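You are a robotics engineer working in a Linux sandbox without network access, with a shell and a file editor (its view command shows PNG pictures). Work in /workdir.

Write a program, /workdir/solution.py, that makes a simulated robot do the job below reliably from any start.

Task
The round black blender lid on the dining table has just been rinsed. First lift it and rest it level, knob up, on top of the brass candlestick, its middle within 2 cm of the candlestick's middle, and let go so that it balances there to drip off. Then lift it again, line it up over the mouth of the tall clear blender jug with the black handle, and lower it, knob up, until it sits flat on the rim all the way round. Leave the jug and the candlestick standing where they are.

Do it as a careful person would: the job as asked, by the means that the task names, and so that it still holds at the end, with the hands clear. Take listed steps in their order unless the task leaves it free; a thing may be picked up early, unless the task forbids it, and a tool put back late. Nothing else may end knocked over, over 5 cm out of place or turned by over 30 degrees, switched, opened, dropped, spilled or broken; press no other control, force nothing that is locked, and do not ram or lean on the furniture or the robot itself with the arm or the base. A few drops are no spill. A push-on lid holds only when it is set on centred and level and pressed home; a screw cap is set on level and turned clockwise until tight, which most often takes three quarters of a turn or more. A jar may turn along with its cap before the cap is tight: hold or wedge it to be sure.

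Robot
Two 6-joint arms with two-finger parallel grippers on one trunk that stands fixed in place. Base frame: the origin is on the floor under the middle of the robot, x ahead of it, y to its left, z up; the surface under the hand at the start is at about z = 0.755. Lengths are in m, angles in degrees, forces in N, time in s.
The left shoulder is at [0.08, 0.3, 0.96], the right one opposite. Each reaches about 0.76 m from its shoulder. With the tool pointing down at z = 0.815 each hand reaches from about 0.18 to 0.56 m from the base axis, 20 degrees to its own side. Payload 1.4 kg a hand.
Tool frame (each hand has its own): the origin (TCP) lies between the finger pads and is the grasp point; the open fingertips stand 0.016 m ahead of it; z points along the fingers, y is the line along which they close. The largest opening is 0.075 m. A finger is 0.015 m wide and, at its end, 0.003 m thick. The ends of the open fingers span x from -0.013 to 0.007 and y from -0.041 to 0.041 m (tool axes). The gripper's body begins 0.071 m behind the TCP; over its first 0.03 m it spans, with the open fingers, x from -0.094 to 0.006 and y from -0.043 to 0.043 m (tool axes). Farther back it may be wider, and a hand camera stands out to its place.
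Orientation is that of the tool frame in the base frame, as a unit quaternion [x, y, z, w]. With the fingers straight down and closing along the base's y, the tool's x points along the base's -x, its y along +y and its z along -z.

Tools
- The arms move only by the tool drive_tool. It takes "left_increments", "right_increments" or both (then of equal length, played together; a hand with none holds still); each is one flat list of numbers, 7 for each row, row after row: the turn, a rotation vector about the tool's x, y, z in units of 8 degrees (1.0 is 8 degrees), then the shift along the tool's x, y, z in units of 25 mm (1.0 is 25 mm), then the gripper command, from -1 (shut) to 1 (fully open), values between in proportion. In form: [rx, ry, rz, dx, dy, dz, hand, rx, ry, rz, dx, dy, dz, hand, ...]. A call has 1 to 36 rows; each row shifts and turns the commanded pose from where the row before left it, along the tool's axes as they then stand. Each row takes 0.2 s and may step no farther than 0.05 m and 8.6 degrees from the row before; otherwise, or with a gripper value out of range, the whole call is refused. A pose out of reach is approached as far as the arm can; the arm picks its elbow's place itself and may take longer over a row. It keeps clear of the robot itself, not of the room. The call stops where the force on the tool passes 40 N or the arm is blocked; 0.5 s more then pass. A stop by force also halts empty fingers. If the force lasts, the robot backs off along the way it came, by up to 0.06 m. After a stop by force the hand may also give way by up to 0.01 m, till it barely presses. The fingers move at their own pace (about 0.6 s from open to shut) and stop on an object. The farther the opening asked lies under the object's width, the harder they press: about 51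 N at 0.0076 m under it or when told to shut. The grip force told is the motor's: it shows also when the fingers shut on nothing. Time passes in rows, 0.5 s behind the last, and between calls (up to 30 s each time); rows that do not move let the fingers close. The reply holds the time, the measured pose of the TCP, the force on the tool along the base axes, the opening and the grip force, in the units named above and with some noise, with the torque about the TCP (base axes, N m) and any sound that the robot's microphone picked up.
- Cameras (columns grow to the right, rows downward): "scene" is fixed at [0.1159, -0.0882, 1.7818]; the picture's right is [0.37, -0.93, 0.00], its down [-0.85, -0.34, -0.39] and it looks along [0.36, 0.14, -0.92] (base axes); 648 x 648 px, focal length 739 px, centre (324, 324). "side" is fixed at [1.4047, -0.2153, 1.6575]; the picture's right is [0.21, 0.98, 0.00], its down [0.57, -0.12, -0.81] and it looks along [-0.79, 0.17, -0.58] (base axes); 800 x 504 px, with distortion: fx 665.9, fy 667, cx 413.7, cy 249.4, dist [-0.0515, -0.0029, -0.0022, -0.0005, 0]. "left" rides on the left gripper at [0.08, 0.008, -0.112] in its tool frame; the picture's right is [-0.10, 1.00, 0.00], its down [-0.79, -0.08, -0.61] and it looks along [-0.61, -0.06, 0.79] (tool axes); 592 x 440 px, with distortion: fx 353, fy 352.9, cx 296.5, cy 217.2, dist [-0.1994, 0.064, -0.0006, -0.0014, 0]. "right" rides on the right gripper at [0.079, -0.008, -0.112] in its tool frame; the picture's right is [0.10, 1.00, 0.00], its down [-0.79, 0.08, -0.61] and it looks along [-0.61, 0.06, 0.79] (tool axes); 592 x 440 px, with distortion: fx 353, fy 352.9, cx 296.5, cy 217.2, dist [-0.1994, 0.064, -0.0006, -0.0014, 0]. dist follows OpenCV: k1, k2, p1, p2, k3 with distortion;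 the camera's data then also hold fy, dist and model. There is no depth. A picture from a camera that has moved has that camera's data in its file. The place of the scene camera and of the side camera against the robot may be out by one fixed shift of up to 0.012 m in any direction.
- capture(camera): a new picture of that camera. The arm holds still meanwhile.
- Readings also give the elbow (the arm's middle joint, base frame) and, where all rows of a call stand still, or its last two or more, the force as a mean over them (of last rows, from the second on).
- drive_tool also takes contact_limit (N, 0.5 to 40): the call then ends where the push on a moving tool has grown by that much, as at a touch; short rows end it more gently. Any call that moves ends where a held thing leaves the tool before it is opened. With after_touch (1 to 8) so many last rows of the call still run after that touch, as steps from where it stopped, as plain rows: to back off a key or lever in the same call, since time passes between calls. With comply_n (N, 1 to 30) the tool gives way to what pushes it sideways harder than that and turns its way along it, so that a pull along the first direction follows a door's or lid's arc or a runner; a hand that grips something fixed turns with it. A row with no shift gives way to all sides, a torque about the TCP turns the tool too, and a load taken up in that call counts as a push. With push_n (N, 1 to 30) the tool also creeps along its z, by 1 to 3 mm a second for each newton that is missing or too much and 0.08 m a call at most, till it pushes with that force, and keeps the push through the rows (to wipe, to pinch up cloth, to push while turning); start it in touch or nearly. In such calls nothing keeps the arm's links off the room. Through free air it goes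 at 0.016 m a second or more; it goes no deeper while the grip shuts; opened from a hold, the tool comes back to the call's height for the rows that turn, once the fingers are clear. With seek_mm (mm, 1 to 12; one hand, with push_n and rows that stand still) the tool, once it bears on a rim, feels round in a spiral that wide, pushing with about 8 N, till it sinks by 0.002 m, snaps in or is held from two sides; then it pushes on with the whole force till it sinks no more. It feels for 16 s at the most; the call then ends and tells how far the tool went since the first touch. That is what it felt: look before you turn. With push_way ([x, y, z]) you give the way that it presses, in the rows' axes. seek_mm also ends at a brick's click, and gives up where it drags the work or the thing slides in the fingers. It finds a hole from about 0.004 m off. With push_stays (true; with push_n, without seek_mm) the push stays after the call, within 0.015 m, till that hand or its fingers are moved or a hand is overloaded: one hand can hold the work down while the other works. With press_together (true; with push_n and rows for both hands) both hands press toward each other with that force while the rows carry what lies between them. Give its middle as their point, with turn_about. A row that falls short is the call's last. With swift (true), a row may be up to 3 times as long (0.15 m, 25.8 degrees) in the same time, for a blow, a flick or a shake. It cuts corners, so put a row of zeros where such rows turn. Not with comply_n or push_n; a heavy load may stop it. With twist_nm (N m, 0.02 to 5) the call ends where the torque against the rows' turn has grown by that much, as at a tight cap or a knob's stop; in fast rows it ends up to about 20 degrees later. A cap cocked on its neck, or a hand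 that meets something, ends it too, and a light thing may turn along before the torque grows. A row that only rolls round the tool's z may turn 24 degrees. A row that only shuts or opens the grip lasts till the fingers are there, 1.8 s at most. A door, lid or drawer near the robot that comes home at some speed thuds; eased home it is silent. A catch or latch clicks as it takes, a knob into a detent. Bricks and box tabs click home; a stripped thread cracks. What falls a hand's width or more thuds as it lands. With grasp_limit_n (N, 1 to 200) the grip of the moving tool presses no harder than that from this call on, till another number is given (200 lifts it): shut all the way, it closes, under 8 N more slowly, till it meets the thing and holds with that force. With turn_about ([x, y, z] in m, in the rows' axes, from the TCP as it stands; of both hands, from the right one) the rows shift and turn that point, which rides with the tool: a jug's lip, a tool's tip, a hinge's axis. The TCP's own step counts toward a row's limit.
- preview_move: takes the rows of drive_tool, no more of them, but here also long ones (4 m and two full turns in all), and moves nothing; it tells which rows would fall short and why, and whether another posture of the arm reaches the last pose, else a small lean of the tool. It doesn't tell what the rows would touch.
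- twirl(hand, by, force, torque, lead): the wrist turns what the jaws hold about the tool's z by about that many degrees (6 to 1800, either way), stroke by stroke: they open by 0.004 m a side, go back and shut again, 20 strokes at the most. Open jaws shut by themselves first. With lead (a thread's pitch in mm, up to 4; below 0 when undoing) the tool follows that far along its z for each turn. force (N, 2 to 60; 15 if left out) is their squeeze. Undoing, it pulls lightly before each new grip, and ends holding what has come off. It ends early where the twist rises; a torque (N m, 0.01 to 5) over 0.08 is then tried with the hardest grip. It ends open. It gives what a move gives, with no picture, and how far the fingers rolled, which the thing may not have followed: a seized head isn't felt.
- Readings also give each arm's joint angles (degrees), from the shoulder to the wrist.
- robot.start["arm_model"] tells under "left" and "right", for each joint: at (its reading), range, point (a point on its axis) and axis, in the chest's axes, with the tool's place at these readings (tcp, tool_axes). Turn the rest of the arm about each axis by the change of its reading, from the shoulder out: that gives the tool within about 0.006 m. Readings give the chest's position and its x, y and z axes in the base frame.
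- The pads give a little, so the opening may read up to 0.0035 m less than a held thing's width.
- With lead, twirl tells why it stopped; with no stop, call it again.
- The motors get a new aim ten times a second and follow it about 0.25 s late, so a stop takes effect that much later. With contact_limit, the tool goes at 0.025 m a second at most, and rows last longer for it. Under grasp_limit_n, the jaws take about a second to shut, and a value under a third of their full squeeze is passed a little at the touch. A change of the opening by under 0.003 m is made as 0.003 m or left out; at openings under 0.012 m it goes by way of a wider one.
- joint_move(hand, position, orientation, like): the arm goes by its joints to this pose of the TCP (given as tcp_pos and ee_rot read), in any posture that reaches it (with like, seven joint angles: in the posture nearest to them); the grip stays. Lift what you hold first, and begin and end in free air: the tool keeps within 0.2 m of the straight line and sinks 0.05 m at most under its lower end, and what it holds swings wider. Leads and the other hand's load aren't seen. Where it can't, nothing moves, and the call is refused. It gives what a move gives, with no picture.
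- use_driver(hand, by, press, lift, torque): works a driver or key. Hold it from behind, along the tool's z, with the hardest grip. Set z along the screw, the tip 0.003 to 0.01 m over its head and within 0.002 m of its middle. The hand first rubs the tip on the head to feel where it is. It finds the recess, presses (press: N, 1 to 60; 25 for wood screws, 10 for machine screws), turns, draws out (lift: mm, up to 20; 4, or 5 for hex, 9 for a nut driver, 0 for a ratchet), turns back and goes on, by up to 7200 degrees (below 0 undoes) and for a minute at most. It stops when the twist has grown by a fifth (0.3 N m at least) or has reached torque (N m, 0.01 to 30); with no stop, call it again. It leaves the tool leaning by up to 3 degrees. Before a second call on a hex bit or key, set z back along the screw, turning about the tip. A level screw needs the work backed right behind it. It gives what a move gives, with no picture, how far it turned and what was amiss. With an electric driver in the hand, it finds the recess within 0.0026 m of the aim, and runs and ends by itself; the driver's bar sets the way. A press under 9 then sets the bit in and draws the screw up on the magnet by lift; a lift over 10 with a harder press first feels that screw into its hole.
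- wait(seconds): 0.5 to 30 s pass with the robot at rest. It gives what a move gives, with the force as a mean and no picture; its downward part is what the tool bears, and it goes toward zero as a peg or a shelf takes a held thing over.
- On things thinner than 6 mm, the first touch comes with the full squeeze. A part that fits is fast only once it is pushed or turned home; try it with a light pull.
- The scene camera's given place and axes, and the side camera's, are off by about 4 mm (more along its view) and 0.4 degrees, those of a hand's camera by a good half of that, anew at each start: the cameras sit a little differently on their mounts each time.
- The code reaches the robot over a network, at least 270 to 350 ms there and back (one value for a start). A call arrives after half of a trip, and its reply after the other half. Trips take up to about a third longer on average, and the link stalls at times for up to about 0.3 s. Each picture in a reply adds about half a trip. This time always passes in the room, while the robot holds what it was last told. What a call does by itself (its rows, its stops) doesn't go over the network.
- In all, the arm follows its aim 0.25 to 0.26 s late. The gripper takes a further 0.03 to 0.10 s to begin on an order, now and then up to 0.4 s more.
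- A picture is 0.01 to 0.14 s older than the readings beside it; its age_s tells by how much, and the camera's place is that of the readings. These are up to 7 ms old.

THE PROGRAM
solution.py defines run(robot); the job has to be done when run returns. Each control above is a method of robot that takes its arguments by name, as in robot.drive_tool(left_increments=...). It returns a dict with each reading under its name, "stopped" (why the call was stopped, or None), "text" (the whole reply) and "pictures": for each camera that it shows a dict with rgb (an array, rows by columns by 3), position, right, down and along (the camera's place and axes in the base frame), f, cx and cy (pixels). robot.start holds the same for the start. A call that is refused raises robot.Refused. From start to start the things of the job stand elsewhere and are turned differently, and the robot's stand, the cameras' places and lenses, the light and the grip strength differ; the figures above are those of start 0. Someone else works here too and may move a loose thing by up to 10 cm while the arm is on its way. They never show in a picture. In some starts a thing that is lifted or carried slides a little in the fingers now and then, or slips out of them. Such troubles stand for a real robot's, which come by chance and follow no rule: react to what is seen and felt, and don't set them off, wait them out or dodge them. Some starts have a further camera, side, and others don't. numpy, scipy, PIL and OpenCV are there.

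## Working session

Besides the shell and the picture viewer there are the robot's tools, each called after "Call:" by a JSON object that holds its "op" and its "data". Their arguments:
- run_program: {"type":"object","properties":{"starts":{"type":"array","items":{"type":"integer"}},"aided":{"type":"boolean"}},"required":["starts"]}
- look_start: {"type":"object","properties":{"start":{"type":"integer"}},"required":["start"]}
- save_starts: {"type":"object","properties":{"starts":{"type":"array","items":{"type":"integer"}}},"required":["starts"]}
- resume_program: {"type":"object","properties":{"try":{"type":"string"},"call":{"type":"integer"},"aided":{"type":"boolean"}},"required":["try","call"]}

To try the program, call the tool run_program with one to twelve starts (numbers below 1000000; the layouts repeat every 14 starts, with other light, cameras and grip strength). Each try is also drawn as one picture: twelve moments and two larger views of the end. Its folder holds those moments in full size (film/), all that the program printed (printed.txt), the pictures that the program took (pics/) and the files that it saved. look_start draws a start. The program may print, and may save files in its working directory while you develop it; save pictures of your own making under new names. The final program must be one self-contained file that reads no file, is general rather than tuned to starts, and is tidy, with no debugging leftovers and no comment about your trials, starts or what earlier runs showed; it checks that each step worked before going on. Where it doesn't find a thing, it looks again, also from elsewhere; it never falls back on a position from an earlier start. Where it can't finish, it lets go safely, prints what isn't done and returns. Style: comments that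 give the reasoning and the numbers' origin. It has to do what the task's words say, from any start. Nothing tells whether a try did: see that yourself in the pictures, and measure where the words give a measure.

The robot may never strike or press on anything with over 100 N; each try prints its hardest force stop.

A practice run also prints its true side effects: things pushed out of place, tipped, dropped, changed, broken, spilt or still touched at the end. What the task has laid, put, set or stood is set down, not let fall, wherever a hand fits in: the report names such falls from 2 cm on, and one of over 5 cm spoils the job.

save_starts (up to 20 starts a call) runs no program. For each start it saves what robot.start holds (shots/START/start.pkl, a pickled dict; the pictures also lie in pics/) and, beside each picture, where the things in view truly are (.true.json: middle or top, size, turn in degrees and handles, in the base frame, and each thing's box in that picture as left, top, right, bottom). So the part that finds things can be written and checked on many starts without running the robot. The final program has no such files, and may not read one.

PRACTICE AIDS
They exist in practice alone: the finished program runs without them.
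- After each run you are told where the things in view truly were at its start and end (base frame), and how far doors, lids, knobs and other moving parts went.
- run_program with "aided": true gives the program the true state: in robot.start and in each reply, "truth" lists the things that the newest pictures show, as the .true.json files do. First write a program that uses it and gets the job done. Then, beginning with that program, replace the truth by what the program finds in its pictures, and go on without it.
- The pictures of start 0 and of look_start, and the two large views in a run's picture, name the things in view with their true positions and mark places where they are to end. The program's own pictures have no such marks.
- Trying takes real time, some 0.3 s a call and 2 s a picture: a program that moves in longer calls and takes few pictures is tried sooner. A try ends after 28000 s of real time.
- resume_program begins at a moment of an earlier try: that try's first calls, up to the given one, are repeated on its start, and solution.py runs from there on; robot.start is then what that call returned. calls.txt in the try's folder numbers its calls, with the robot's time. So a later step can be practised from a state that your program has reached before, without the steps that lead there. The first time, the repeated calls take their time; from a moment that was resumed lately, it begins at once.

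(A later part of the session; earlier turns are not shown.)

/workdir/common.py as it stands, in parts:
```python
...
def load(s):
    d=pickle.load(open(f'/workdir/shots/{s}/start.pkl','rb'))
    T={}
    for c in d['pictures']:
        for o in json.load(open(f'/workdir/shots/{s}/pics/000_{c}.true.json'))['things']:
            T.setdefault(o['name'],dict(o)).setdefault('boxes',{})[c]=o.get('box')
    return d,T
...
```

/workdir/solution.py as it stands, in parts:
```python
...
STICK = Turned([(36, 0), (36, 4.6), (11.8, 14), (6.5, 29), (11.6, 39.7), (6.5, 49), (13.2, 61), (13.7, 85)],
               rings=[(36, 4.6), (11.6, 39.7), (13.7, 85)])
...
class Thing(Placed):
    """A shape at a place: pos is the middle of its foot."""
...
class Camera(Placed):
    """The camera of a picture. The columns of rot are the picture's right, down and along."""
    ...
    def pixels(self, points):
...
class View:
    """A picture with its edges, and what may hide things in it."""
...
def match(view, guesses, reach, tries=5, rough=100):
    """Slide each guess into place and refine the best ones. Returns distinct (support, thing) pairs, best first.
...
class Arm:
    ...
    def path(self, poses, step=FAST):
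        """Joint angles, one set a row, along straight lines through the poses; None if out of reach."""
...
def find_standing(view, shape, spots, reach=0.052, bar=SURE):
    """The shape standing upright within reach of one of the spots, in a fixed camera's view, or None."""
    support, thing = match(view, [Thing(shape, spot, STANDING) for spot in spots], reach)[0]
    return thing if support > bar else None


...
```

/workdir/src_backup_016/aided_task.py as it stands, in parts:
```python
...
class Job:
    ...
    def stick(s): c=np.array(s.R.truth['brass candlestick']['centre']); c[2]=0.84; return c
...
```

Call:
{"op": "run_program", "data": {"starts": [100,101,102,103,104,105,106,107,108,109,110,111], "aided": false}}

```text
start 100: the program ran to its end; ended at 165 s after 86 calls; force stops 0; side effects: none; picture: runs/017_start100/film.png
truly, at the start (base frame, m): blender lid middle [0.592, -0.093, 0.774], turned 82.0 degrees; brass candlestick middle [0.419, 0.141, 0.797], turned 63.0 degrees; blender jug middle [0.608, 0.132, 0.858], turned 132.0 degrees
truly, at the end (base frame, m): blender lid middle [0.624, 0.112, 0.967], turned 133.0 degrees; brass candlestick middle [0.419, 0.141, 0.797], turned 63.0 degrees; blender jug middle [0.608, 0.132, 0.858], turned 132.0 degrees

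start 101: the program ran to its end; ended at 185 s after 92 calls; force stops 0; side effects: none; picture: runs/017_start101/film.png
truly, at the start (base frame, m): blender lid middle [0.467, -0.222, 0.774], turned -90.0 degrees; brass candlestick middle [0.433, 0.054, 0.797], turned 163.0 degrees; blender jug middle [0.685, 0.022, 0.858], turned 93.0 degrees
truly, at the end (base frame, m): blender lid middle [0.688, -0.004, 0.967], turned -89.0 degrees; brass candlestick middle [0.433, 0.054, 0.797], turned 164.0 degrees; blender jug middle [0.685, 0.022, 0.858], turned 93.0 degrees

start 102: the program ran to its end; ended at 166 s after 81 calls; force stops 0; side effects: none; picture: runs/017_start102/film.png
truly, at the start (base frame, m): blender lid middle [0.442, -0.171, 0.774], turned -95.0 degrees; brass candlestick middle [0.443, 0.198, 0.797], turned 118.0 degrees; blender jug middle [0.652, 0.066, 0.858], turned 88.0 degrees
truly, at the end (base frame, m): blender lid middle [0.654, 0.04, 0.967], turned -44.0 degrees; brass candlestick middle [0.443, 0.198, 0.797], turned 118.0 degrees; blender jug middle [0.652, 0.066, 0.858], turned 88.0 degrees

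start 103: the program ran to its end; ended at 283 s after 150 calls; force stops 0; side effects: none; picture: runs/017_start103/film.png
truly, at the start (base frame, m): blender lid middle [0.481, -0.209, 0.774], turned -156.0 degrees; brass candlestick middle [0.459, 0.068, 0.797], turned -148.0 degrees; blender jug middle [0.649, 0.016, 0.858], turned -51.0 degrees
truly, at the end (base frame, m): blender lid middle [0.635, 0.036, 0.967], turned -115.0 degrees; brass candlestick middle [0.459, 0.068, 0.797], turned -148.0 degrees; blender jug middle [0.649, 0.016, 0.858], turned -51.0 degrees

start 104: the program ran to its end; ended at 159 s after 86 calls; force stops 0; side effects: none; picture: runs/017_start104/film.png
truly, at the start (base frame, m): blender lid middle [0.553, -0.204, 0.774], turned 74.0 degrees; brass candlestick middle [0.432, 0.133, 0.797], turned -113.0 degrees; blender jug middle [0.606, -0.002, 0.858], turned -8.0 degrees
truly, at the end (base frame, m): blender lid middle [0.583, 0.003, 0.967], turned 107.0 degrees; brass candlestick middle [0.432, 0.133, 0.797], turned -113.0 degrees; blender jug middle [0.606, -0.002, 0.858], turned -8.0 degrees

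start 105: the program ran to its end; ended at 164 s after 86 calls; force stops 0; side effects: none; picture: runs/017_start105/film.png
truly, at the start (base frame, m): blender lid middle [0.606, -0.109, 0.774], turned -164.0 degrees; brass candlestick middle [0.415, -0.003, 0.797], turned 150.0 degrees; blender jug middle [0.611, 0.198, 0.858], turned 41.0 degrees
truly, at the end (base frame, m): blender lid middle [0.592, 0.182, 0.967], turned -114.0 degrees; brass candlestick middle [0.415, -0.003, 0.797], turned 150.0 degrees; blender jug middle [0.611, 0.198, 0.858], turned 41.0 degrees

start 106: the program ran to its end; ended at 160 s after 86 calls; force stops 0; side effects: none; picture: runs/017_start106/film.png
truly, at the start (base frame, m): blender lid middle [0.526, -0.226, 0.774], turned -102.0 degrees; brass candlestick middle [0.393, 0.086, 0.797], turned 155.0 degrees; blender jug middle [0.598, 0.084, 0.858], turned 173.0 degrees; sparkling water jug middle [0.837, 0.21, 0.82], turned 30.0 degrees
truly, at the end (base frame, m): blender lid middle [0.624, 0.082, 0.967], turned -34.0 degrees; brass candlestick middle [0.393, 0.086, 0.797], turned 155.0 degrees; blender jug middle [0.598, 0.084, 0.858], turned 173.0 degrees

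start 107: the program ran to its end; ended at 177 s after 96 calls; force stops 0; side effects: none; picture: runs/017_start107/film.png
truly, at the start (base frame, m): blender lid middle [0.497, -0.187, 0.774], turned 107.0 degrees; brass candlestick middle [0.459, 0.153, 0.797], turned 97.0 degrees; blender jug middle [0.66, 0.26, 0.858], turned 80.0 degrees
truly, at the end (base frame, m): blender lid middle [0.659, 0.235, 0.967], turned 155.0 degrees; brass candlestick middle [0.459, 0.153, 0.797], turned 97.0 degrees; blender jug middle [0.66, 0.26, 0.858], turned 80.0 degrees

start 108: the program ran to its end; ended at 193 s after 101 calls; force stops 0; side effects: none; picture: runs/017_start108/film.png
truly, at the start (base frame, m): blender lid middle [0.583, -0.1, 0.774], turned -1.0 degrees; brass candlestick middle [0.485, 0.213, 0.797], turned 96.0 degrees; blender jug middle [0.667, 0.153, 0.858], turned 98.0 degrees
truly, at the end (base frame, m): blender lid middle [0.67, 0.129, 0.967], turned 4.0 degrees; brass candlestick middle [0.485, 0.213, 0.797], turned 96.0 degrees; blender jug middle [0.667, 0.153, 0.858], turned 98.0 degrees

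start 109: the program ran to its end; ended at 189 s after 99 calls; force stops 0; side effects: none; picture: runs/017_start109/film.png
truly, at the start (base frame, m): blender lid middle [0.506, -0.148, 0.774], turned -119.0 degrees; brass candlestick middle [0.368, 0.206, 0.797], turned 58.0 degrees; blender jug middle [0.566, 0.236, 0.858], turned 25.0 degrees
truly, at the end (base frame, m): blender lid middle [0.545, 0.227, 0.967], turned -40.0 degrees; brass candlestick middle [0.368, 0.206, 0.797], turned 58.0 degrees; blender jug middle [0.566, 0.236, 0.858], turned 25.0 degrees

start 110: the program ran to its end; ended at 172 s after 98 calls; force stops 0; side effects: none; picture: runs/017_start110/film.png
truly, at the start (base frame, m): blender lid middle [0.617, -0.105, 0.774], turned 31.0 degrees; brass candlestick middle [0.438, 0.113, 0.797], turned -52.0 degrees; blender jug middle [0.632, 0.152, 0.858], turned 167.0 degrees
truly, at the end (base frame, m): blender lid middle [0.658, 0.146, 0.967], turned 72.0 degrees; brass candlestick middle [0.438, 0.113, 0.797], turned -52.0 degrees; blender jug middle [0.632, 0.152, 0.858], turned 167.0 degrees

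start 111: the program ran to its end; ended at 161 s after 90 calls; force stops 0; side effects: none; picture: runs/017_start111/film.png
truly, at the start (base frame, m): blender lid middle [0.573, -0.15, 0.774], turned 86.0 degrees; brass candlestick middle [0.419, 0.21, 0.797], turned 16.0 degrees; blender jug middle [0.63, 0.2, 0.858], turned 29.0 degrees
truly, at the end (base frame, m): blender lid middle [0.608, 0.186, 0.967], turned 128.0 degrees; brass candlestick middle [0.419, 0.21, 0.797], turned 16.0 degrees; blender jug middle [0.63, 0.2, 0.858], turned 29.0 degrees
```

```bash
cd /workdir && cmp solution.py final_017.py && echo "solution unchanged"; python - <<'EOF'
import numpy as np
R={100:((.624,.112,.967),(.608,.132),132),101:((.688,-.004,.967),(.685,.022),93),102:((.654,.04,.967),(.652,.066),88),
103:((.635,.036,.967),(.649,.016),-51),104:((.583,.003,.967),(.606,-.002),-8),105:((.592,.182,.967),(.611,.198),41),
106:((.624,.082,.967),(.598,.084),173),107:((.659,.235,.967),(.66,.26),80),108:((.67,.129,.967),(.667,.153),98),
109:((.545,.227,.967),(.566,.236),25),110:((.658,.146,.967),(.632,.152),167),111:((.608,.186,.967),(.63,.2),29)}
for k,(l,j,y) in R.items():
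    ax=np.array(j)-.0245*np.array([np.cos(np.radians(y)),np.sin(np.radians(y))])
    print(k,'off the jug axis %.1f mm'%(1000*np.linalg.norm(np.array(l[:2])-ax)),'z',l[2])
EOF
for k in $(seq 100 111); do echo "== $k: printed=[$(cat runs/017_start$k/printed.txt 2>/dev/null)] $(grep -ci 'left the tool' runs/017_start$k/calls.txt) slip stops"; grep -i 'left the tool\|thud\|refus\|stopped' runs/017_start$k/calls.txt | cut -c1-200; done; ls runs/017_start100 runs/017_start100/film; head -12 runs/017_start103/calls.txt | cut -c1-220
```

```text
solution unchanged
100 off the jug axis 1.8 mm z 0.967
101 off the jug axis 2.3 mm z 0.967
102 off the jug axis 3.2 mm z 0.967
103 off the jug axis 1.7 mm z 0.967
104 off the jug axis 2.0 mm z 0.967
105 off the jug axis 0.5 mm z 0.967
106 off the jug axis 2.0 mm z 0.967
107 off the jug axis 3.4 mm z 0.967
108 off the jug axis 0.5 mm z 0.967
109 off the jug axis 1.8 mm z 0.967
110 off the jug axis 2.2 mm z 0.967
111 off the jug axis 2.2 mm z 0.967
== 100: printed=[] 0 slip stops
== 101: printed=[] 0 slip stops
== 102: printed=[] 0 slip stops
== 103: printed=[] 0 slip stops
== 104: printed=[] 0 slip stops
== 105: printed=[] 0 slip stops
== 106: printed=[] 0 slip stops
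== 107: printed=[] 0 slip stops
== 108: printed=[] 0 slip stops
== 109: printed=[] 0 slip stops
== 110: printed=[] 0 slip stops
== 111: printed=[] 0 slip stops
runs/017_start100:
calls.txt
film
film.png
pics
printed.txt
solution.py

runs/017_start100/film:
00_0s.png
01_13s.png
02_24s.png
03_49s.png
04_60s.png
05_76s.png
06_89s.png
07_100s.png
08_121s.png
09_138s.png
10_152s.png
11_165s.png
1 3.5 s drive_tool
2 6.9 s drive_tool
3 7.3 s capture
4 12.2 s drive_tool
5 12.6 s capture
6 13.9 s capture
7 18.1 s drive_tool
8 18.4 s capture
9 21.0 s drive_tool
10 21.4 s capture
11 23.4 s drive_tool
12 23.8 s capture
```

View /workdir/runs/017_start103/film.png

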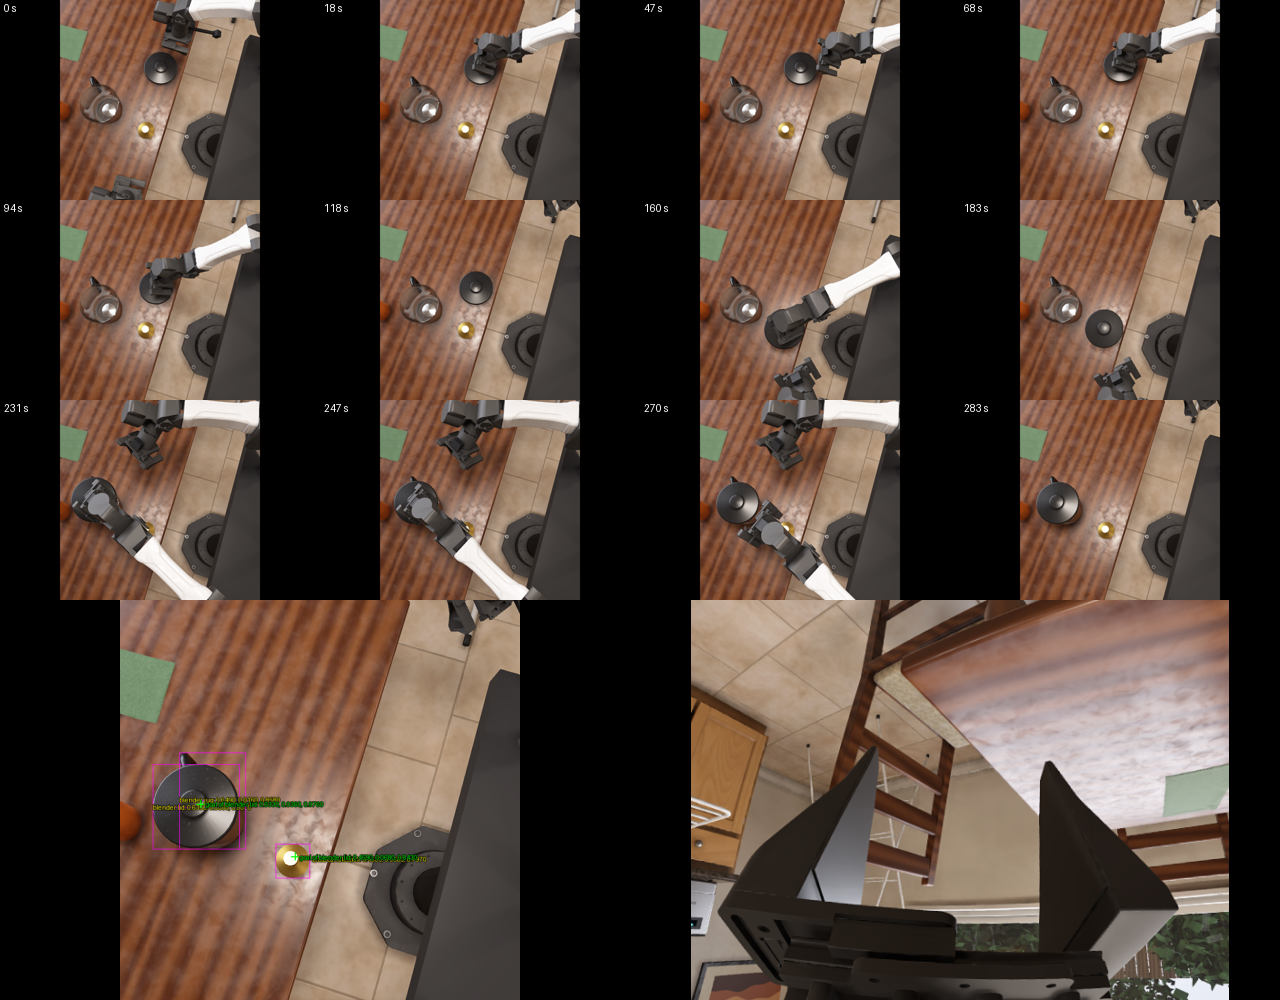

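```bash
cd /workdir && for k in $(seq 100 111); do echo "== $k"; awk 'NF>4' runs/017_start$k/calls.txt | cut -c1-200; done; echo; head -80 runs/017_start103/calls.txt | paste - - - - | column -t; ls runs/017_start103/pics | head -100 | paste - - - - - -; cat runs/017_start103/pics/$(ls runs/017_start103/pics | grep json | sed -n 6p)
```

```text
== 100
== 101
== 102
== 103
== 104
== 105
== 106
== 107
== 108
== 109
== 110
== 111

000_left.json	000_left.png	000_right.json	000_right.png	000_scene.json	000_scene.png
000_side.json	000_side.png	004_scene.json	004_scene.png	006_scene.json	006_scene.png
007_right.json	007_right.png	010_right.json	010_right.png	012_right.json	012_right.png
015_right.json	015_right.png	027_scene.json	027_scene.png	029_scene.json	029_scene.png
030_right.json	030_right.png	033_right.json	033_right.png	035_right.json	035_right.png
038_right.json	038_right.png	044_right.json	044_right.png	045_scene.json	045_scene.png
054_scene.json	054_scene.png	057_scene.json	057_scene.png	058_right.json	058_right.png
061_right.json	061_right.png	063_right.json	063_right.png	066_right.json	066_right.png
077_scene.json	077_scene.png	079_scene.json	079_scene.png	080_right.json	080_right.png
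082_right.json	082_right.png	085_right.json	085_right.png	087_right.json	087_right.png
093_right.json	093_right.png	094_scene.json	094_scene.png	099_right.json	099_right.png
100_left.json	100_left.png	101_scene.json	101_scene.png	103_left.json	103_left.png
104_scene.json	104_scene.png	106_left.json	106_left.png	107_scene.json	107_scene.png
109_left.json	109_left.png	110_scene.json	110_scene.png	117_scene.json	117_scene.png
119_scene.json	119_scene.png	120_left.json	120_left.png	122_left.json	122_left.png
124_left.json	124_left.png	127_left.json	127_left.png	132_left.json	132_left.png
133_scene.json	133_scene.png	138_left.json	138_left.png		
{"position": [0.4003, 0.1105, 1.8062], "right": [-0.9538, -0.3004, 0.0], "down": [-0.2957, 0.9388, -0.1768], "along": [0.0531, -0.1687, -0.9842], "f": 785.5, "cx": 324.0, "cy": 324.0, "age_s": 0.041}bash: column: command not found
```

```bash
cd /workdir && head -96 runs/017_start103/calls.txt | paste - - - - ; grep -h -i "left" runs/016_start*/calls.txt runs/015_start*/calls.txt | head -5; python - <<'EOF'
import cv2,numpy as np
d='runs/017_start103/pics/'
n=['004_scene','015_right','027_scene','038_right','044_right','045_scene','054_scene','066_right','077_scene','087_right','093_right','117_scene']
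ims=[]
for k in n:
    im=cv2.imread(d+k+'.png'); im=cv2.resize(im,(400,330)); cv2.putText(im,k,(5,22),0,.7,(0,255,255),2); ims.append(im)
cv2.imwrite('m0.png',np.vstack([np.hstack(ims[i:i+4]) for i in (0,4,8)]))
EOF
```

```text
1 3.5 s drive_tool	2 6.9 s drive_tool	3 7.3 s capture	4 12.2 s drive_tool
5 12.6 s capture	6 13.9 s capture	7 18.1 s drive_tool	8 18.4 s capture
9 21.0 s drive_tool	10 21.4 s capture	11 23.4 s drive_tool	12 23.8 s capture
13 27.5 s drive_tool	14 28.6 s drive_tool	15 30.7 s drive_tool	16 31.9 s drive_tool
17 34.4 s drive_tool	18 36.0 s drive_tool	19 37.9 s drive_tool	20 41.5 s drive_tool
21 41.9 s capture	22 46.7 s drive_tool	23 47.1 s capture	24 48.3 s capture
25 52.5 s drive_tool	26 53.2 s capture	27 55.8 s drive_tool	28 56.2 s capture
29 58.5 s drive_tool	30 58.9 s capture	31 61.9 s drive_tool	32 63.0 s drive_tool
33 64.9 s drive_tool	34 66.0 s drive_tool	35 66.4 s capture	36 67.7 s capture
37 71.2 s drive_tool	38 72.4 s drive_tool	39 74.9 s drive_tool	40 76.5 s drive_tool
41 78.4 s drive_tool	42 82.8 s drive_tool	43 83.1 s capture	44 88.5 s drive_tool
45 88.8 s capture	46 90.0 s capture	47 94.2 s drive_tool	48 94.5 s capture
49 97.1 s drive_tool	50 97.4 s capture	51 99.7 s drive_tool	52 100.1 s capture
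53 103.2 s drive_tool	54 104.3 s drive_tool	55 106.6 s drive_tool	56 107.9 s drive_tool
57 110.2 s drive_tool	58 111.8 s drive_tool	59 113.8 s drive_tool	60 118.0 s drive_tool
61 118.5 s capture	62 124.1 s drive_tool	63 124.5 s capture	64 125.8 s capture
65 130.0 s drive_tool	66 130.4 s capture	67 132.9 s drive_tool	68 133.2 s capture
69 135.6 s drive_tool	70 136.0 s capture	71 139.0 s drive_tool	72 140.3 s drive_tool
73 142.2 s drive_tool	74 143.3 s drive_tool	75 143.8 s capture	76 145.2 s capture
77 149.1 s drive_tool	78 154.9 s drive_tool	79 156.0 s drive_tool	80 156.4 s capture
81 157.9 s capture	82 159.6 s capture	83 162.8 s drive_tool	84 163.3 s capture
85 163.9 s capture	86 166.7 s drive_tool	87 167.1 s capture	88 167.7 s capture
89 170.3 s drive_tool	90 170.7 s capture	91 171.4 s capture	92 174.5 s drive_tool
93 176.2 s drive_tool	94 178.1 s drive_tool	95 183.2 s drive_tool	96 188.8 s drive_tool
```

View /workdir/m0.png

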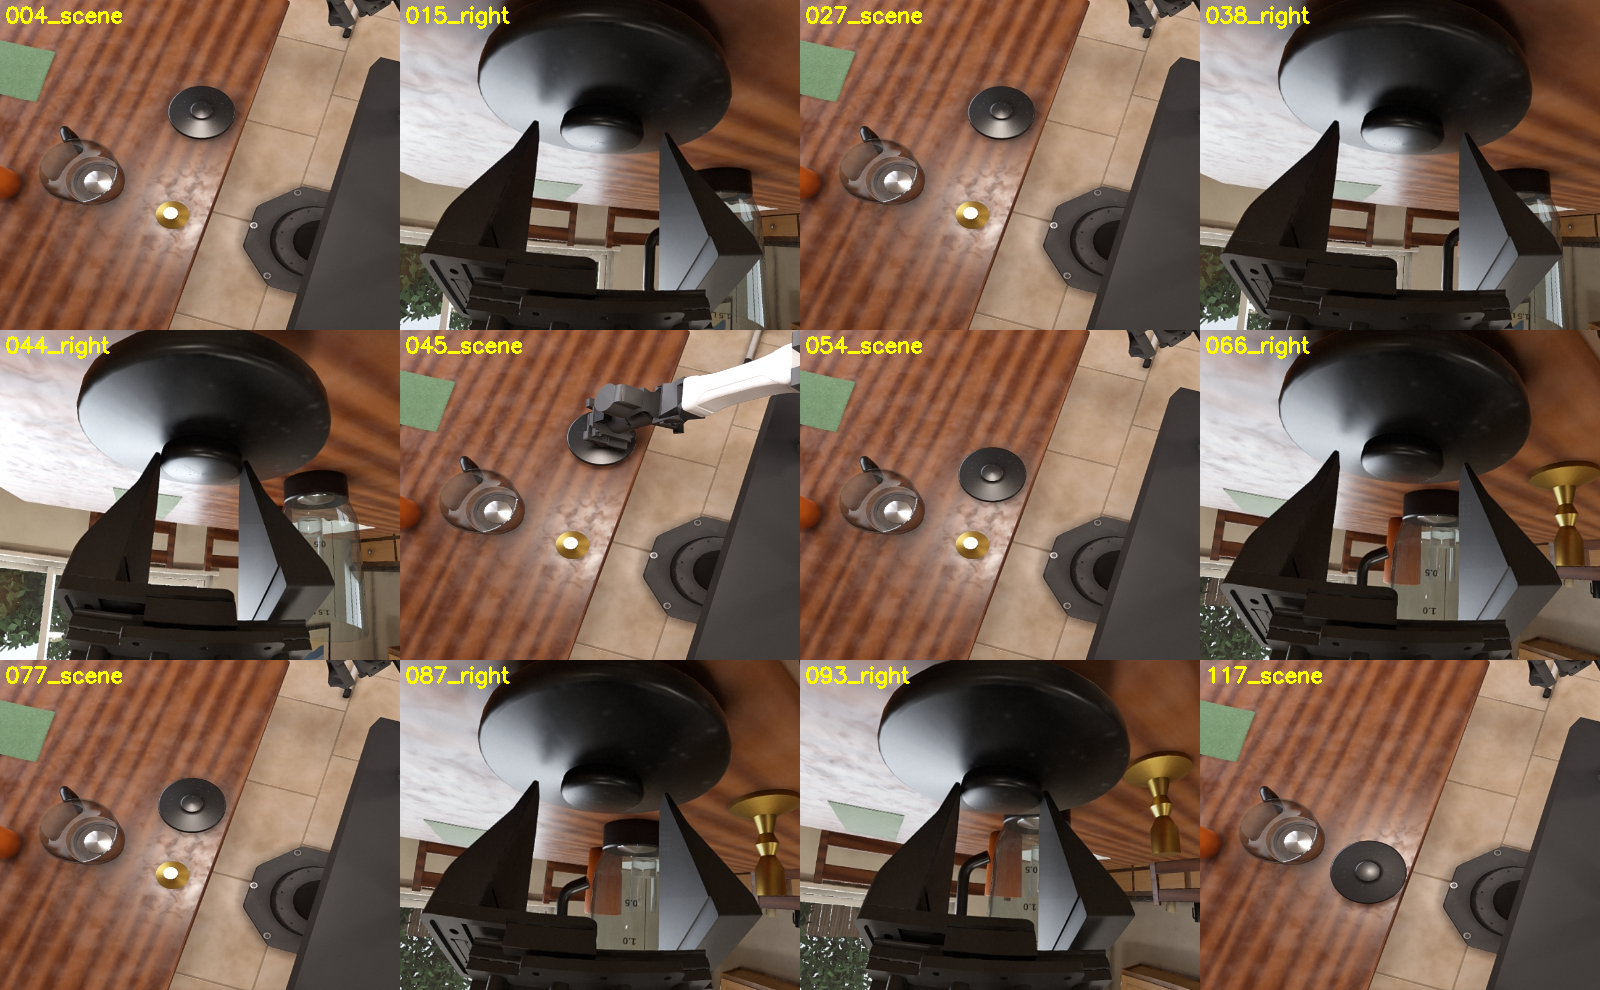

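```bash
cd /workdir && cat > chk.py <<'EOF'
"""Check finished unaided tries from their saved pictures: grasps made, lid on the candlestick."""
import sys,glob,json,os,cv2,numpy as np
import solution as S
tiles=[]
for d in sys.argv[1:]:
    kinds=[l.split()[3] for l in open(d+'/calls.txt') if l.strip()]
    pics=[p for p in sorted(glob.glob(d+'/pics/*.png')) if not os.path.basename(p).startswith('000')]
    assert len(pics)==kinds.count('capture'),(d,len(pics),kinds.count('capture'))
    it=iter(pics); seq=''
    for k in kinds:
        seq+='.' if k!='capture' else {'scene':'S','left':'L','right':'R','side':'X'}[next(it).split('_')[-1][:-4]]
    def view(p):
        j=json.load(open(p[:-4]+'.json')); return S.View(cv2.imread(p)[...,::-1],S.Camera(j,S.FIXED))
    scenes=[p for p in pics if p.endswith('scene.png')]
    v=view(scenes[0]); stick=S.find_standing(v,S.STICK,S.SPOTS)
    last=S.find_standing(view(scenes[-1]),S.STICK,S.SPOTS)
    best=None
    # surveys: scene pictures taken right after moves and followed by a move and another scene picture
    idx=[i for i,c in enumerate(seq) if c=='S']
    for p,i in zip(scenes,idx):
        if seq[i-3:i]=='...':
            v=view(p); sup,lid=S.match(v,[S.Thing(S.LID,last.pos+S.STICK.height*S.UP,S.STANDING)],0.03)[0]
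            if sup>0.4 and (best is None or sup>best[0]): best=(sup,lid,p,v)
    print(d,seq)
    if best:
        sup,lid,p,v=best
        print('   on candlestick in',os.path.basename(p),'support %.2f, off %.1f mm; candlestick moved %.1f mm'%(sup,1000*np.linalg.norm((lid.pos-last.pos)[:2]),1000*np.linalg.norm(stick.pos-last.pos)))
        im=cv2.imread(p); c=v.camera.pixels(last.pos+S.STICK.height*S.UP).astype(int)
        cv2.drawMarker(im,tuple(int(x) for x in c),(0,255,0),cv2.MARKER_CROSS,10,1)
        im=cv2.resize(im,(400,400)); cv2.putText(im,d.split('start')[1],(5,25),0,.8,(0,255,255),2); tiles.append(im)
    else: print('   NOT SEEN on the candlestick')
while len(tiles)%4: tiles.append(np.zeros((400,400,3),np.uint8))
cv2.imwrite('m1.png',np.vstack([np.hstack(tiles[i:i+4]) for i in range(0,len(tiles),4)]))
EOF
python chk.py runs/017_start1*
```

```text
runs/017_start100 ..S.SR.R.R.R....RS...RLS.LS.LS.LS.LS.....S.SL.L.L.L....LS...LRS.RS.RS.RS.RS.RS...RS..S
   on candlestick in 051_scene.png support 0.40, off 1.5 mm; candlestick moved 0.0 mm
runs/017_start101 ..S.SR.R...S.SR.R.R.R....RS...RLS.LS.LS.LS.....S.SR.R.R.R....RS...RLS.LS.LS.LS.LS.LS...LS..S
   on candlestick in 059_scene.png support 0.53, off 2.9 mm; candlestick moved 0.0 mm
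runs/017_start102 ..S.S.S.SR.R.R.R....RS...RLS.LS.LS.LS.....S.SL.L.L.L....LS...LRS.RS.RS.RS...RS..S
   on candlestick in 053_scene.png support 0.52, off 3.9 mm; candlestick moved 0.0 mm
runs/017_start103 ..S.SR.R.R.R........S.SR.R.R.R....RS......S.SR.R.R.R........S.SR.R.R.R....RS...RLS.LS.LS.LS.....S.SL.L.L.L....LS...LRS.RS.RS.RS.RS.RS.RS.RS.RS...RS..S
   on candlestick in 117_scene.png support 0.53, off 2.8 mm; candlestick moved 0.0 mm
runs/017_start104 ..S.SR.R.R.R....RS...RLS.LS.LS.LS.....S.SL.L.L.L....LS...LRS.RS.RS.RS.RS.RS.RS...RS..S
   on candlestick in 048_scene.png support 0.44, off 2.7 mm; candlestick moved 0.0 mm
runs/017_start105 ..S.SR.R.R.R.R.R.R....RS...RLS.LS.LS.LS.....S.SL.L.L.L....LS...LRS.RS.RS.RS.RS...RS..S
   on candlestick in 055_scene.png support 0.50, off 2.6 mm; candlestick moved 0.0 mm
runs/017_start106 ..S.SR.R.R.R....RS...RLS.LS.LS.LS.....S.SL.L.L.L....LS...LRS.RS.RS.RS.RS.RS.RS...RS..S
   on candlestick in 047_scene.png support 0.62, off 1.1 mm; candlestick moved 0.0 mm
runs/017_start107 ..S.S.S.SR.R.R.R....RS...RLS.LS.LS.LS.LS.LS.....S.SL.L.L.L....LS...LRS.RS.RS.RS.RS.RS.RS...RS..S
   on candlestick in 059_scene.png support 0.50, off 1.3 mm; candlestick moved 0.0 mm
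runs/017_start108 ..S.SL.L.L.L.L...S.SL.L.L.L.L.L.L....LS...LRS.RS.RS.RS.....S.SL.L.L.L....LS...LRS.RS.RS.RS.RS...RS..S
   on candlestick in 074_scene.png support 0.48, off 4.6 mm; candlestick moved 0.1 mm
runs/017_start109 ..S.SR...S.SR.R.R.R....RS...RLS.LS.LS.LS.LS.LS.LS.....S.SL.L.L.L....LS...LRS.RS.RS.RS.RS.RS...RS..S
   on candlestick in 067_scene.png support 0.51, off 1.8 mm; candlestick moved 0.0 mm
runs/017_start110 ..S.SR.R.R.R....RS...RLS.LS.LS.LS.....S.SL.L.L.L....LS...LRS.RS.RS.RS.RS.RS.RS.RS.RS.RS.RS...RS..S
   on candlestick in 048_scene.png support 0.53, off 2.4 mm; candlestick moved 0.0 mm
runs/017_start111 ..S.SR.R.R.R.R.R....RS...RLS.LS.LS.LS.LS.....S.SL.L.L.L....LS...LRS.RS.RS.RS.RS.RS...RS..S
   on candlestick in 056_scene.png support 0.50, off 6.2 mm; candlestick moved 0.0 mm
```

View /workdir/m1.png

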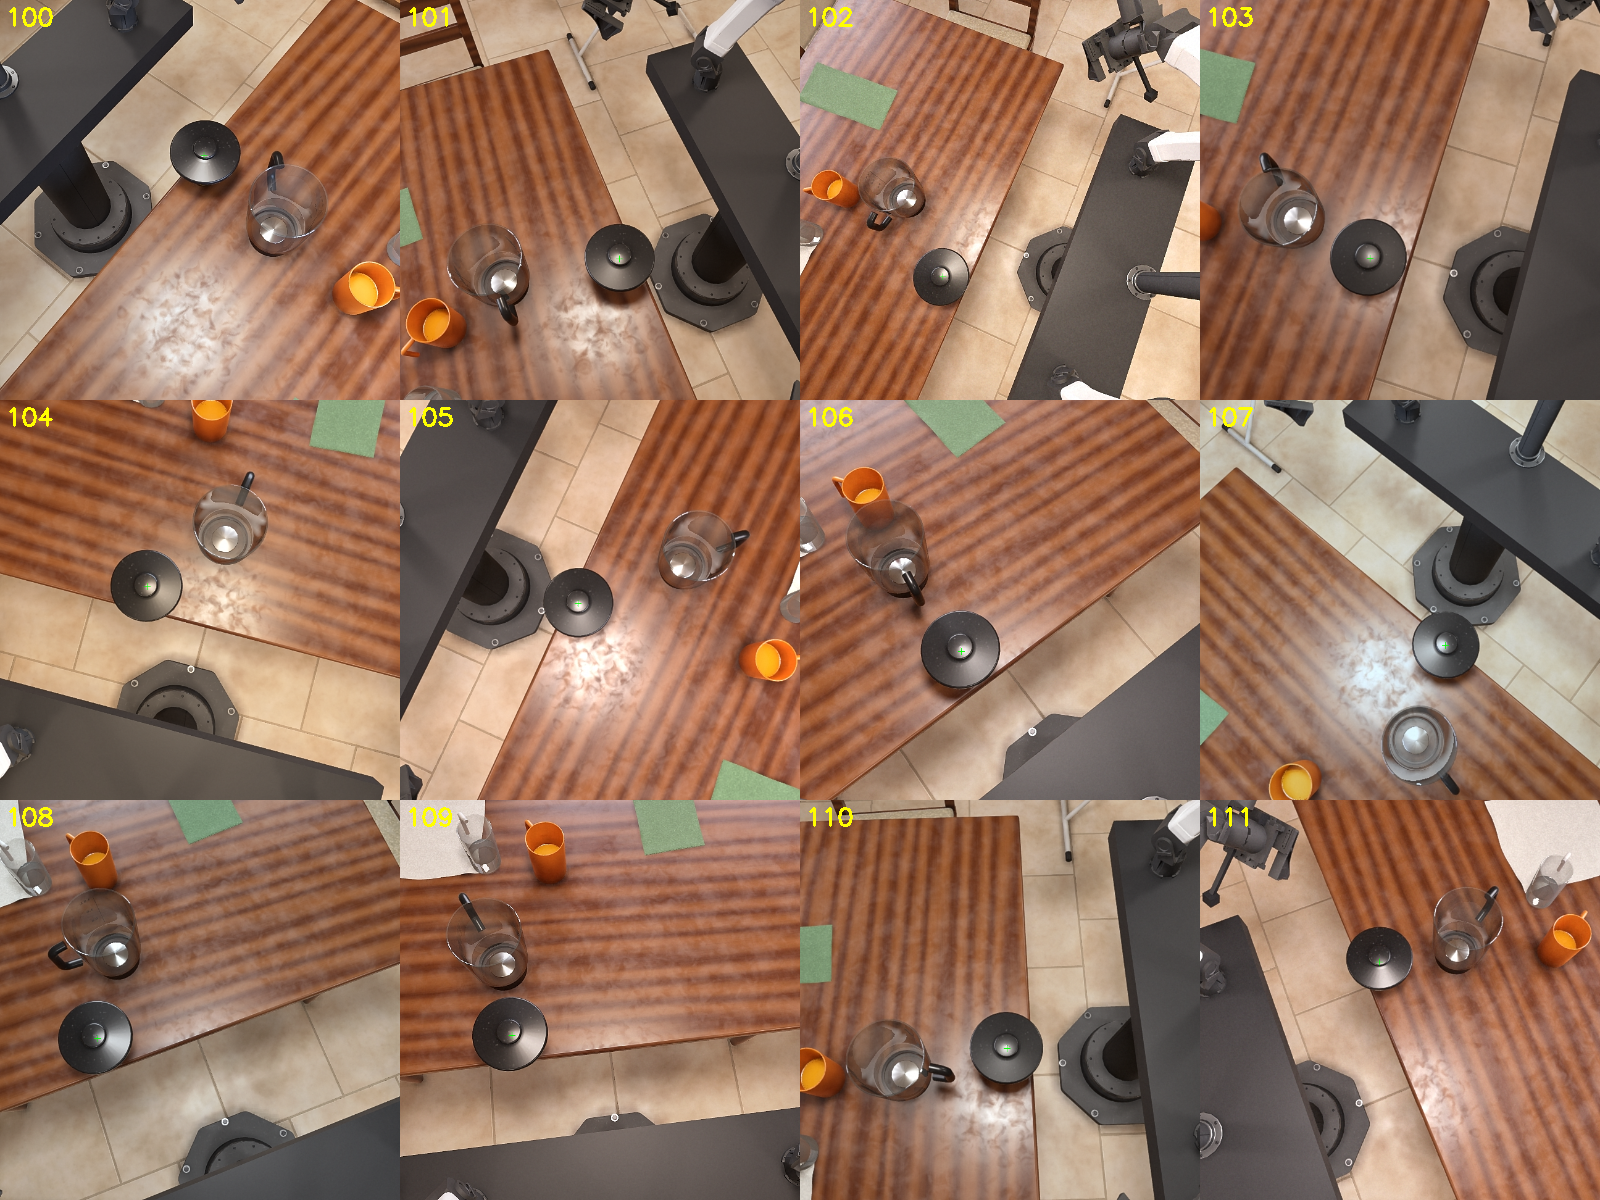

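```bash
cd /workdir && cat > chk2.py <<'EOF'
import sys,glob,json,os,cv2,numpy as np
import solution as S
def view(p):
    j=json.load(open(p[:-4]+'.json')); return S.View(cv2.imread(p)[...,::-1],S.Camera(j,S.FIXED))
tiles=[]
for d in sys.argv[1:]:
    scenes=sorted(glob.glob(d+'/pics/*scene.png'))
    out=[]
    for p in scenes[1:4]:
        sup,lid=S.match(view(p),[S.Thing(S.LID,s,S.STANDING) for s in S.SPOTS],0.052)[0]
        out.append('%s %.2f %s'%(os.path.basename(p)[:3],sup,np.round(lid.pos[:2],3)))
    print(d[-3:],' | '.join(out))
    hand=[p for p in sorted(glob.glob(d+'/pics/*.png')) if 'scene' not in p][-1]
    im=cv2.imread(hand)[::-1,::-1]; im=cv2.resize(im,(400,300)); cv2.putText(im,d.split('start')[1],(5,25),0,.8,(0,255,255),2); tiles.append(im)
while len(tiles)%4: tiles.append(np.zeros((300,400,3),np.uint8))
cv2.imwrite('m0.png',np.vstack([np.hstack(tiles[i:i+4]) for i in range(0,len(tiles),4)]))
EOF
python chk2.py runs/017_start1*
```

```text
100 004 0.57 [ 0.586 -0.089] | 007 0.59 [ 0.586 -0.088] | 023 0.26 [0.627 0.133]
101 004 0.57 [ 0.463 -0.238] | 006 0.57 [ 0.464 -0.238] | 015 0.62 [ 0.511 -0.325]
102 004 0.57 [ 0.448 -0.176] | 007 0.59 [ 0.508 -0.24 ] | 010 0.58 [ 0.508 -0.24 ]
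103 004 0.56 [ 0.497 -0.208] | 006 0.50 [ 0.497 -0.207] | 027 0.55 [ 0.497 -0.207]
104 004 0.52 [ 0.55  -0.207] | 006 0.52 [ 0.551 -0.207] | 022 0.33 [ 0.558 -0.209]
105 004 0.57 [ 0.601 -0.103] | 007 0.54 [ 0.602 -0.103] | 030 0.30 [ 0.606 -0.099]
106 004 0.51 [ 0.525 -0.224] | 006 0.45 [ 0.529 -0.222] | 022 0.32 [ 0.54  -0.234]
107 004 0.53 [ 0.491 -0.195] | 007 0.55 [ 0.563 -0.136] | 009 0.56 [ 0.563 -0.136]
108 004 0.50 [ 0.586 -0.099] | 007 0.41 [ 0.589 -0.103] | 024 0.49 [ 0.586 -0.099]
109 004 0.57 [ 0.494 -0.148] | 007 0.44 [ 0.529 -0.202] | 013 0.50 [ 0.541 -0.232]
110 004 0.52 [ 0.621 -0.11 ] | 007 0.51 [ 0.621 -0.109] | 023 0.21 [0.677 0.133]
111 004 0.60 [ 0.579 -0.147] | 007 0.53 [ 0.58  -0.146] | 027 0.34 [ 0.591 -0.143]
```

View /workdir/m0.png

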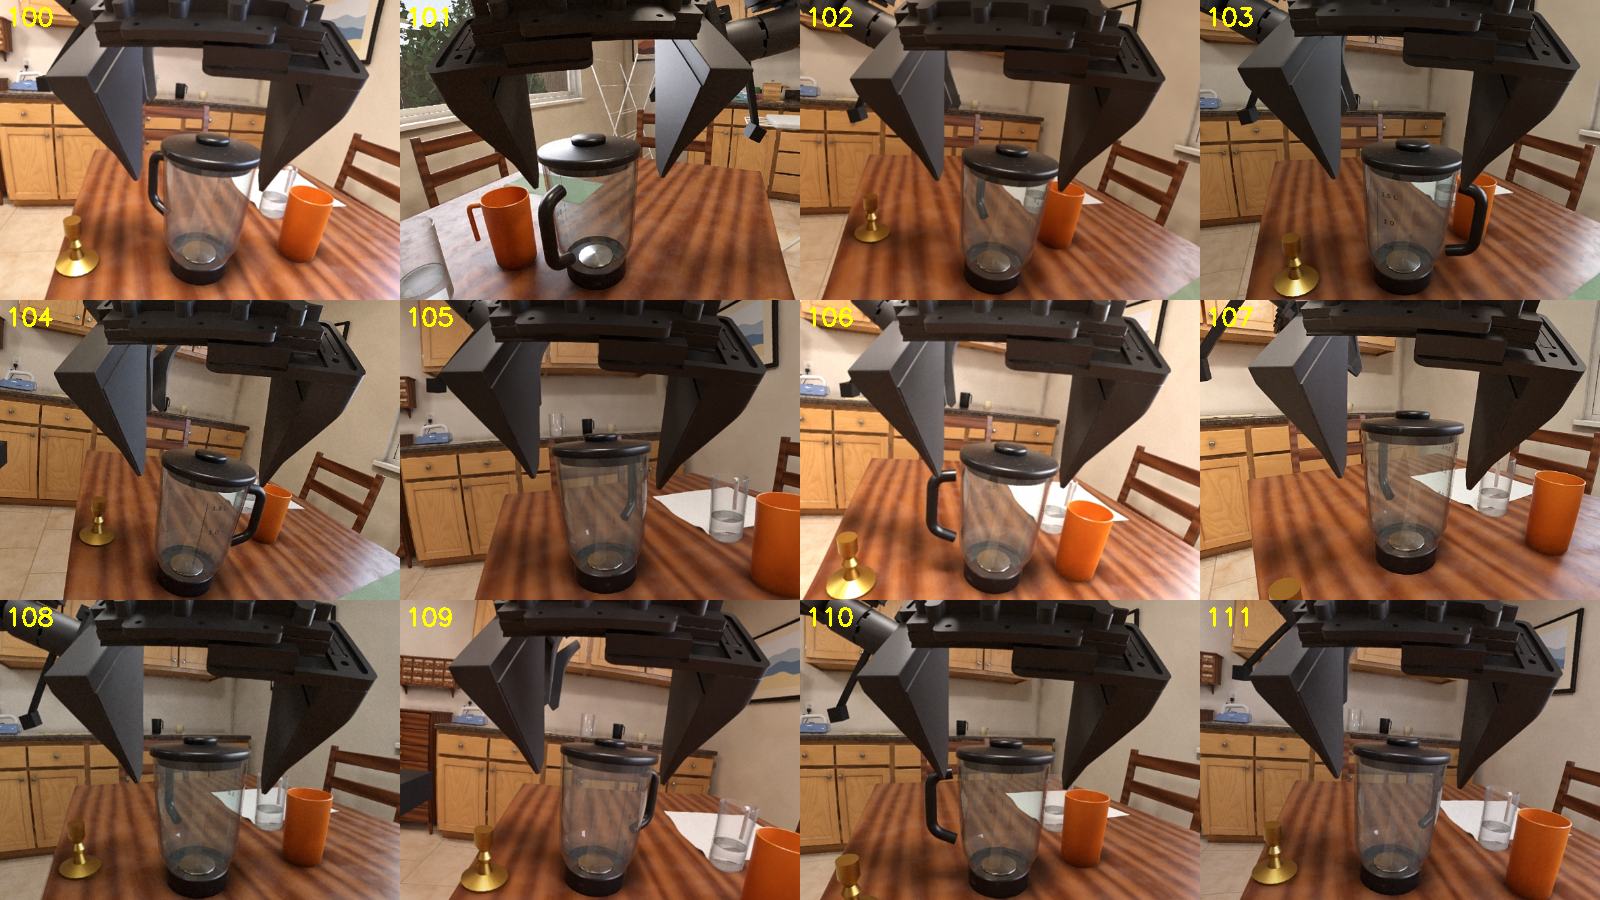

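```bash
cd /workdir && ls runs/017_start108/pics/*.png | head -22 | xargs -n1 basename | paste -s; ls runs/017_start101/pics/*.png | head -12 | xargs -n1 basename | paste -s; python - <<'EOF'
import cv2,glob,os,numpy as np
a=[p for p in sorted(glob.glob('runs/017_start108/pics/*left.png')) if '000' not in os.path.basename(p)][:6]
b=[p for p in sorted(glob.glob('runs/017_start101/pics/*right.png')) if '000' not in os.path.basename(p)][:2]
ims=[]
for p in a+b:
    im=cv2.resize(cv2.imread(p),(444,330)); cv2.putText(im,p.split('start')[1].replace('/pics/',' '),(5,320),0,.7,(0,255,255),2); ims.append(im)
cv2.imwrite('m0.png',np.vstack([np.hstack(ims[i:i+4]) for i in (0,4)]))
EOF
```

```text
000_left.png	000_right.png	000_scene.png	000_side.png	004_scene.png	007_scene.png	008_left.png	011_left.png	013_left.png	015_left.png	018_left.png	024_scene.png	027_scene.png	028_left.png	030_left.png	033_left.png	036_left.png	038_left.png	040_left.png	043_left.png	049_left.png	050_scene.png
000_left.png	000_right.png	000_scene.png	000_side.png	004_scene.png	006_scene.png	007_right.png	010_right.png	015_scene.png	017_scene.png	018_right.png	021_right.png
```

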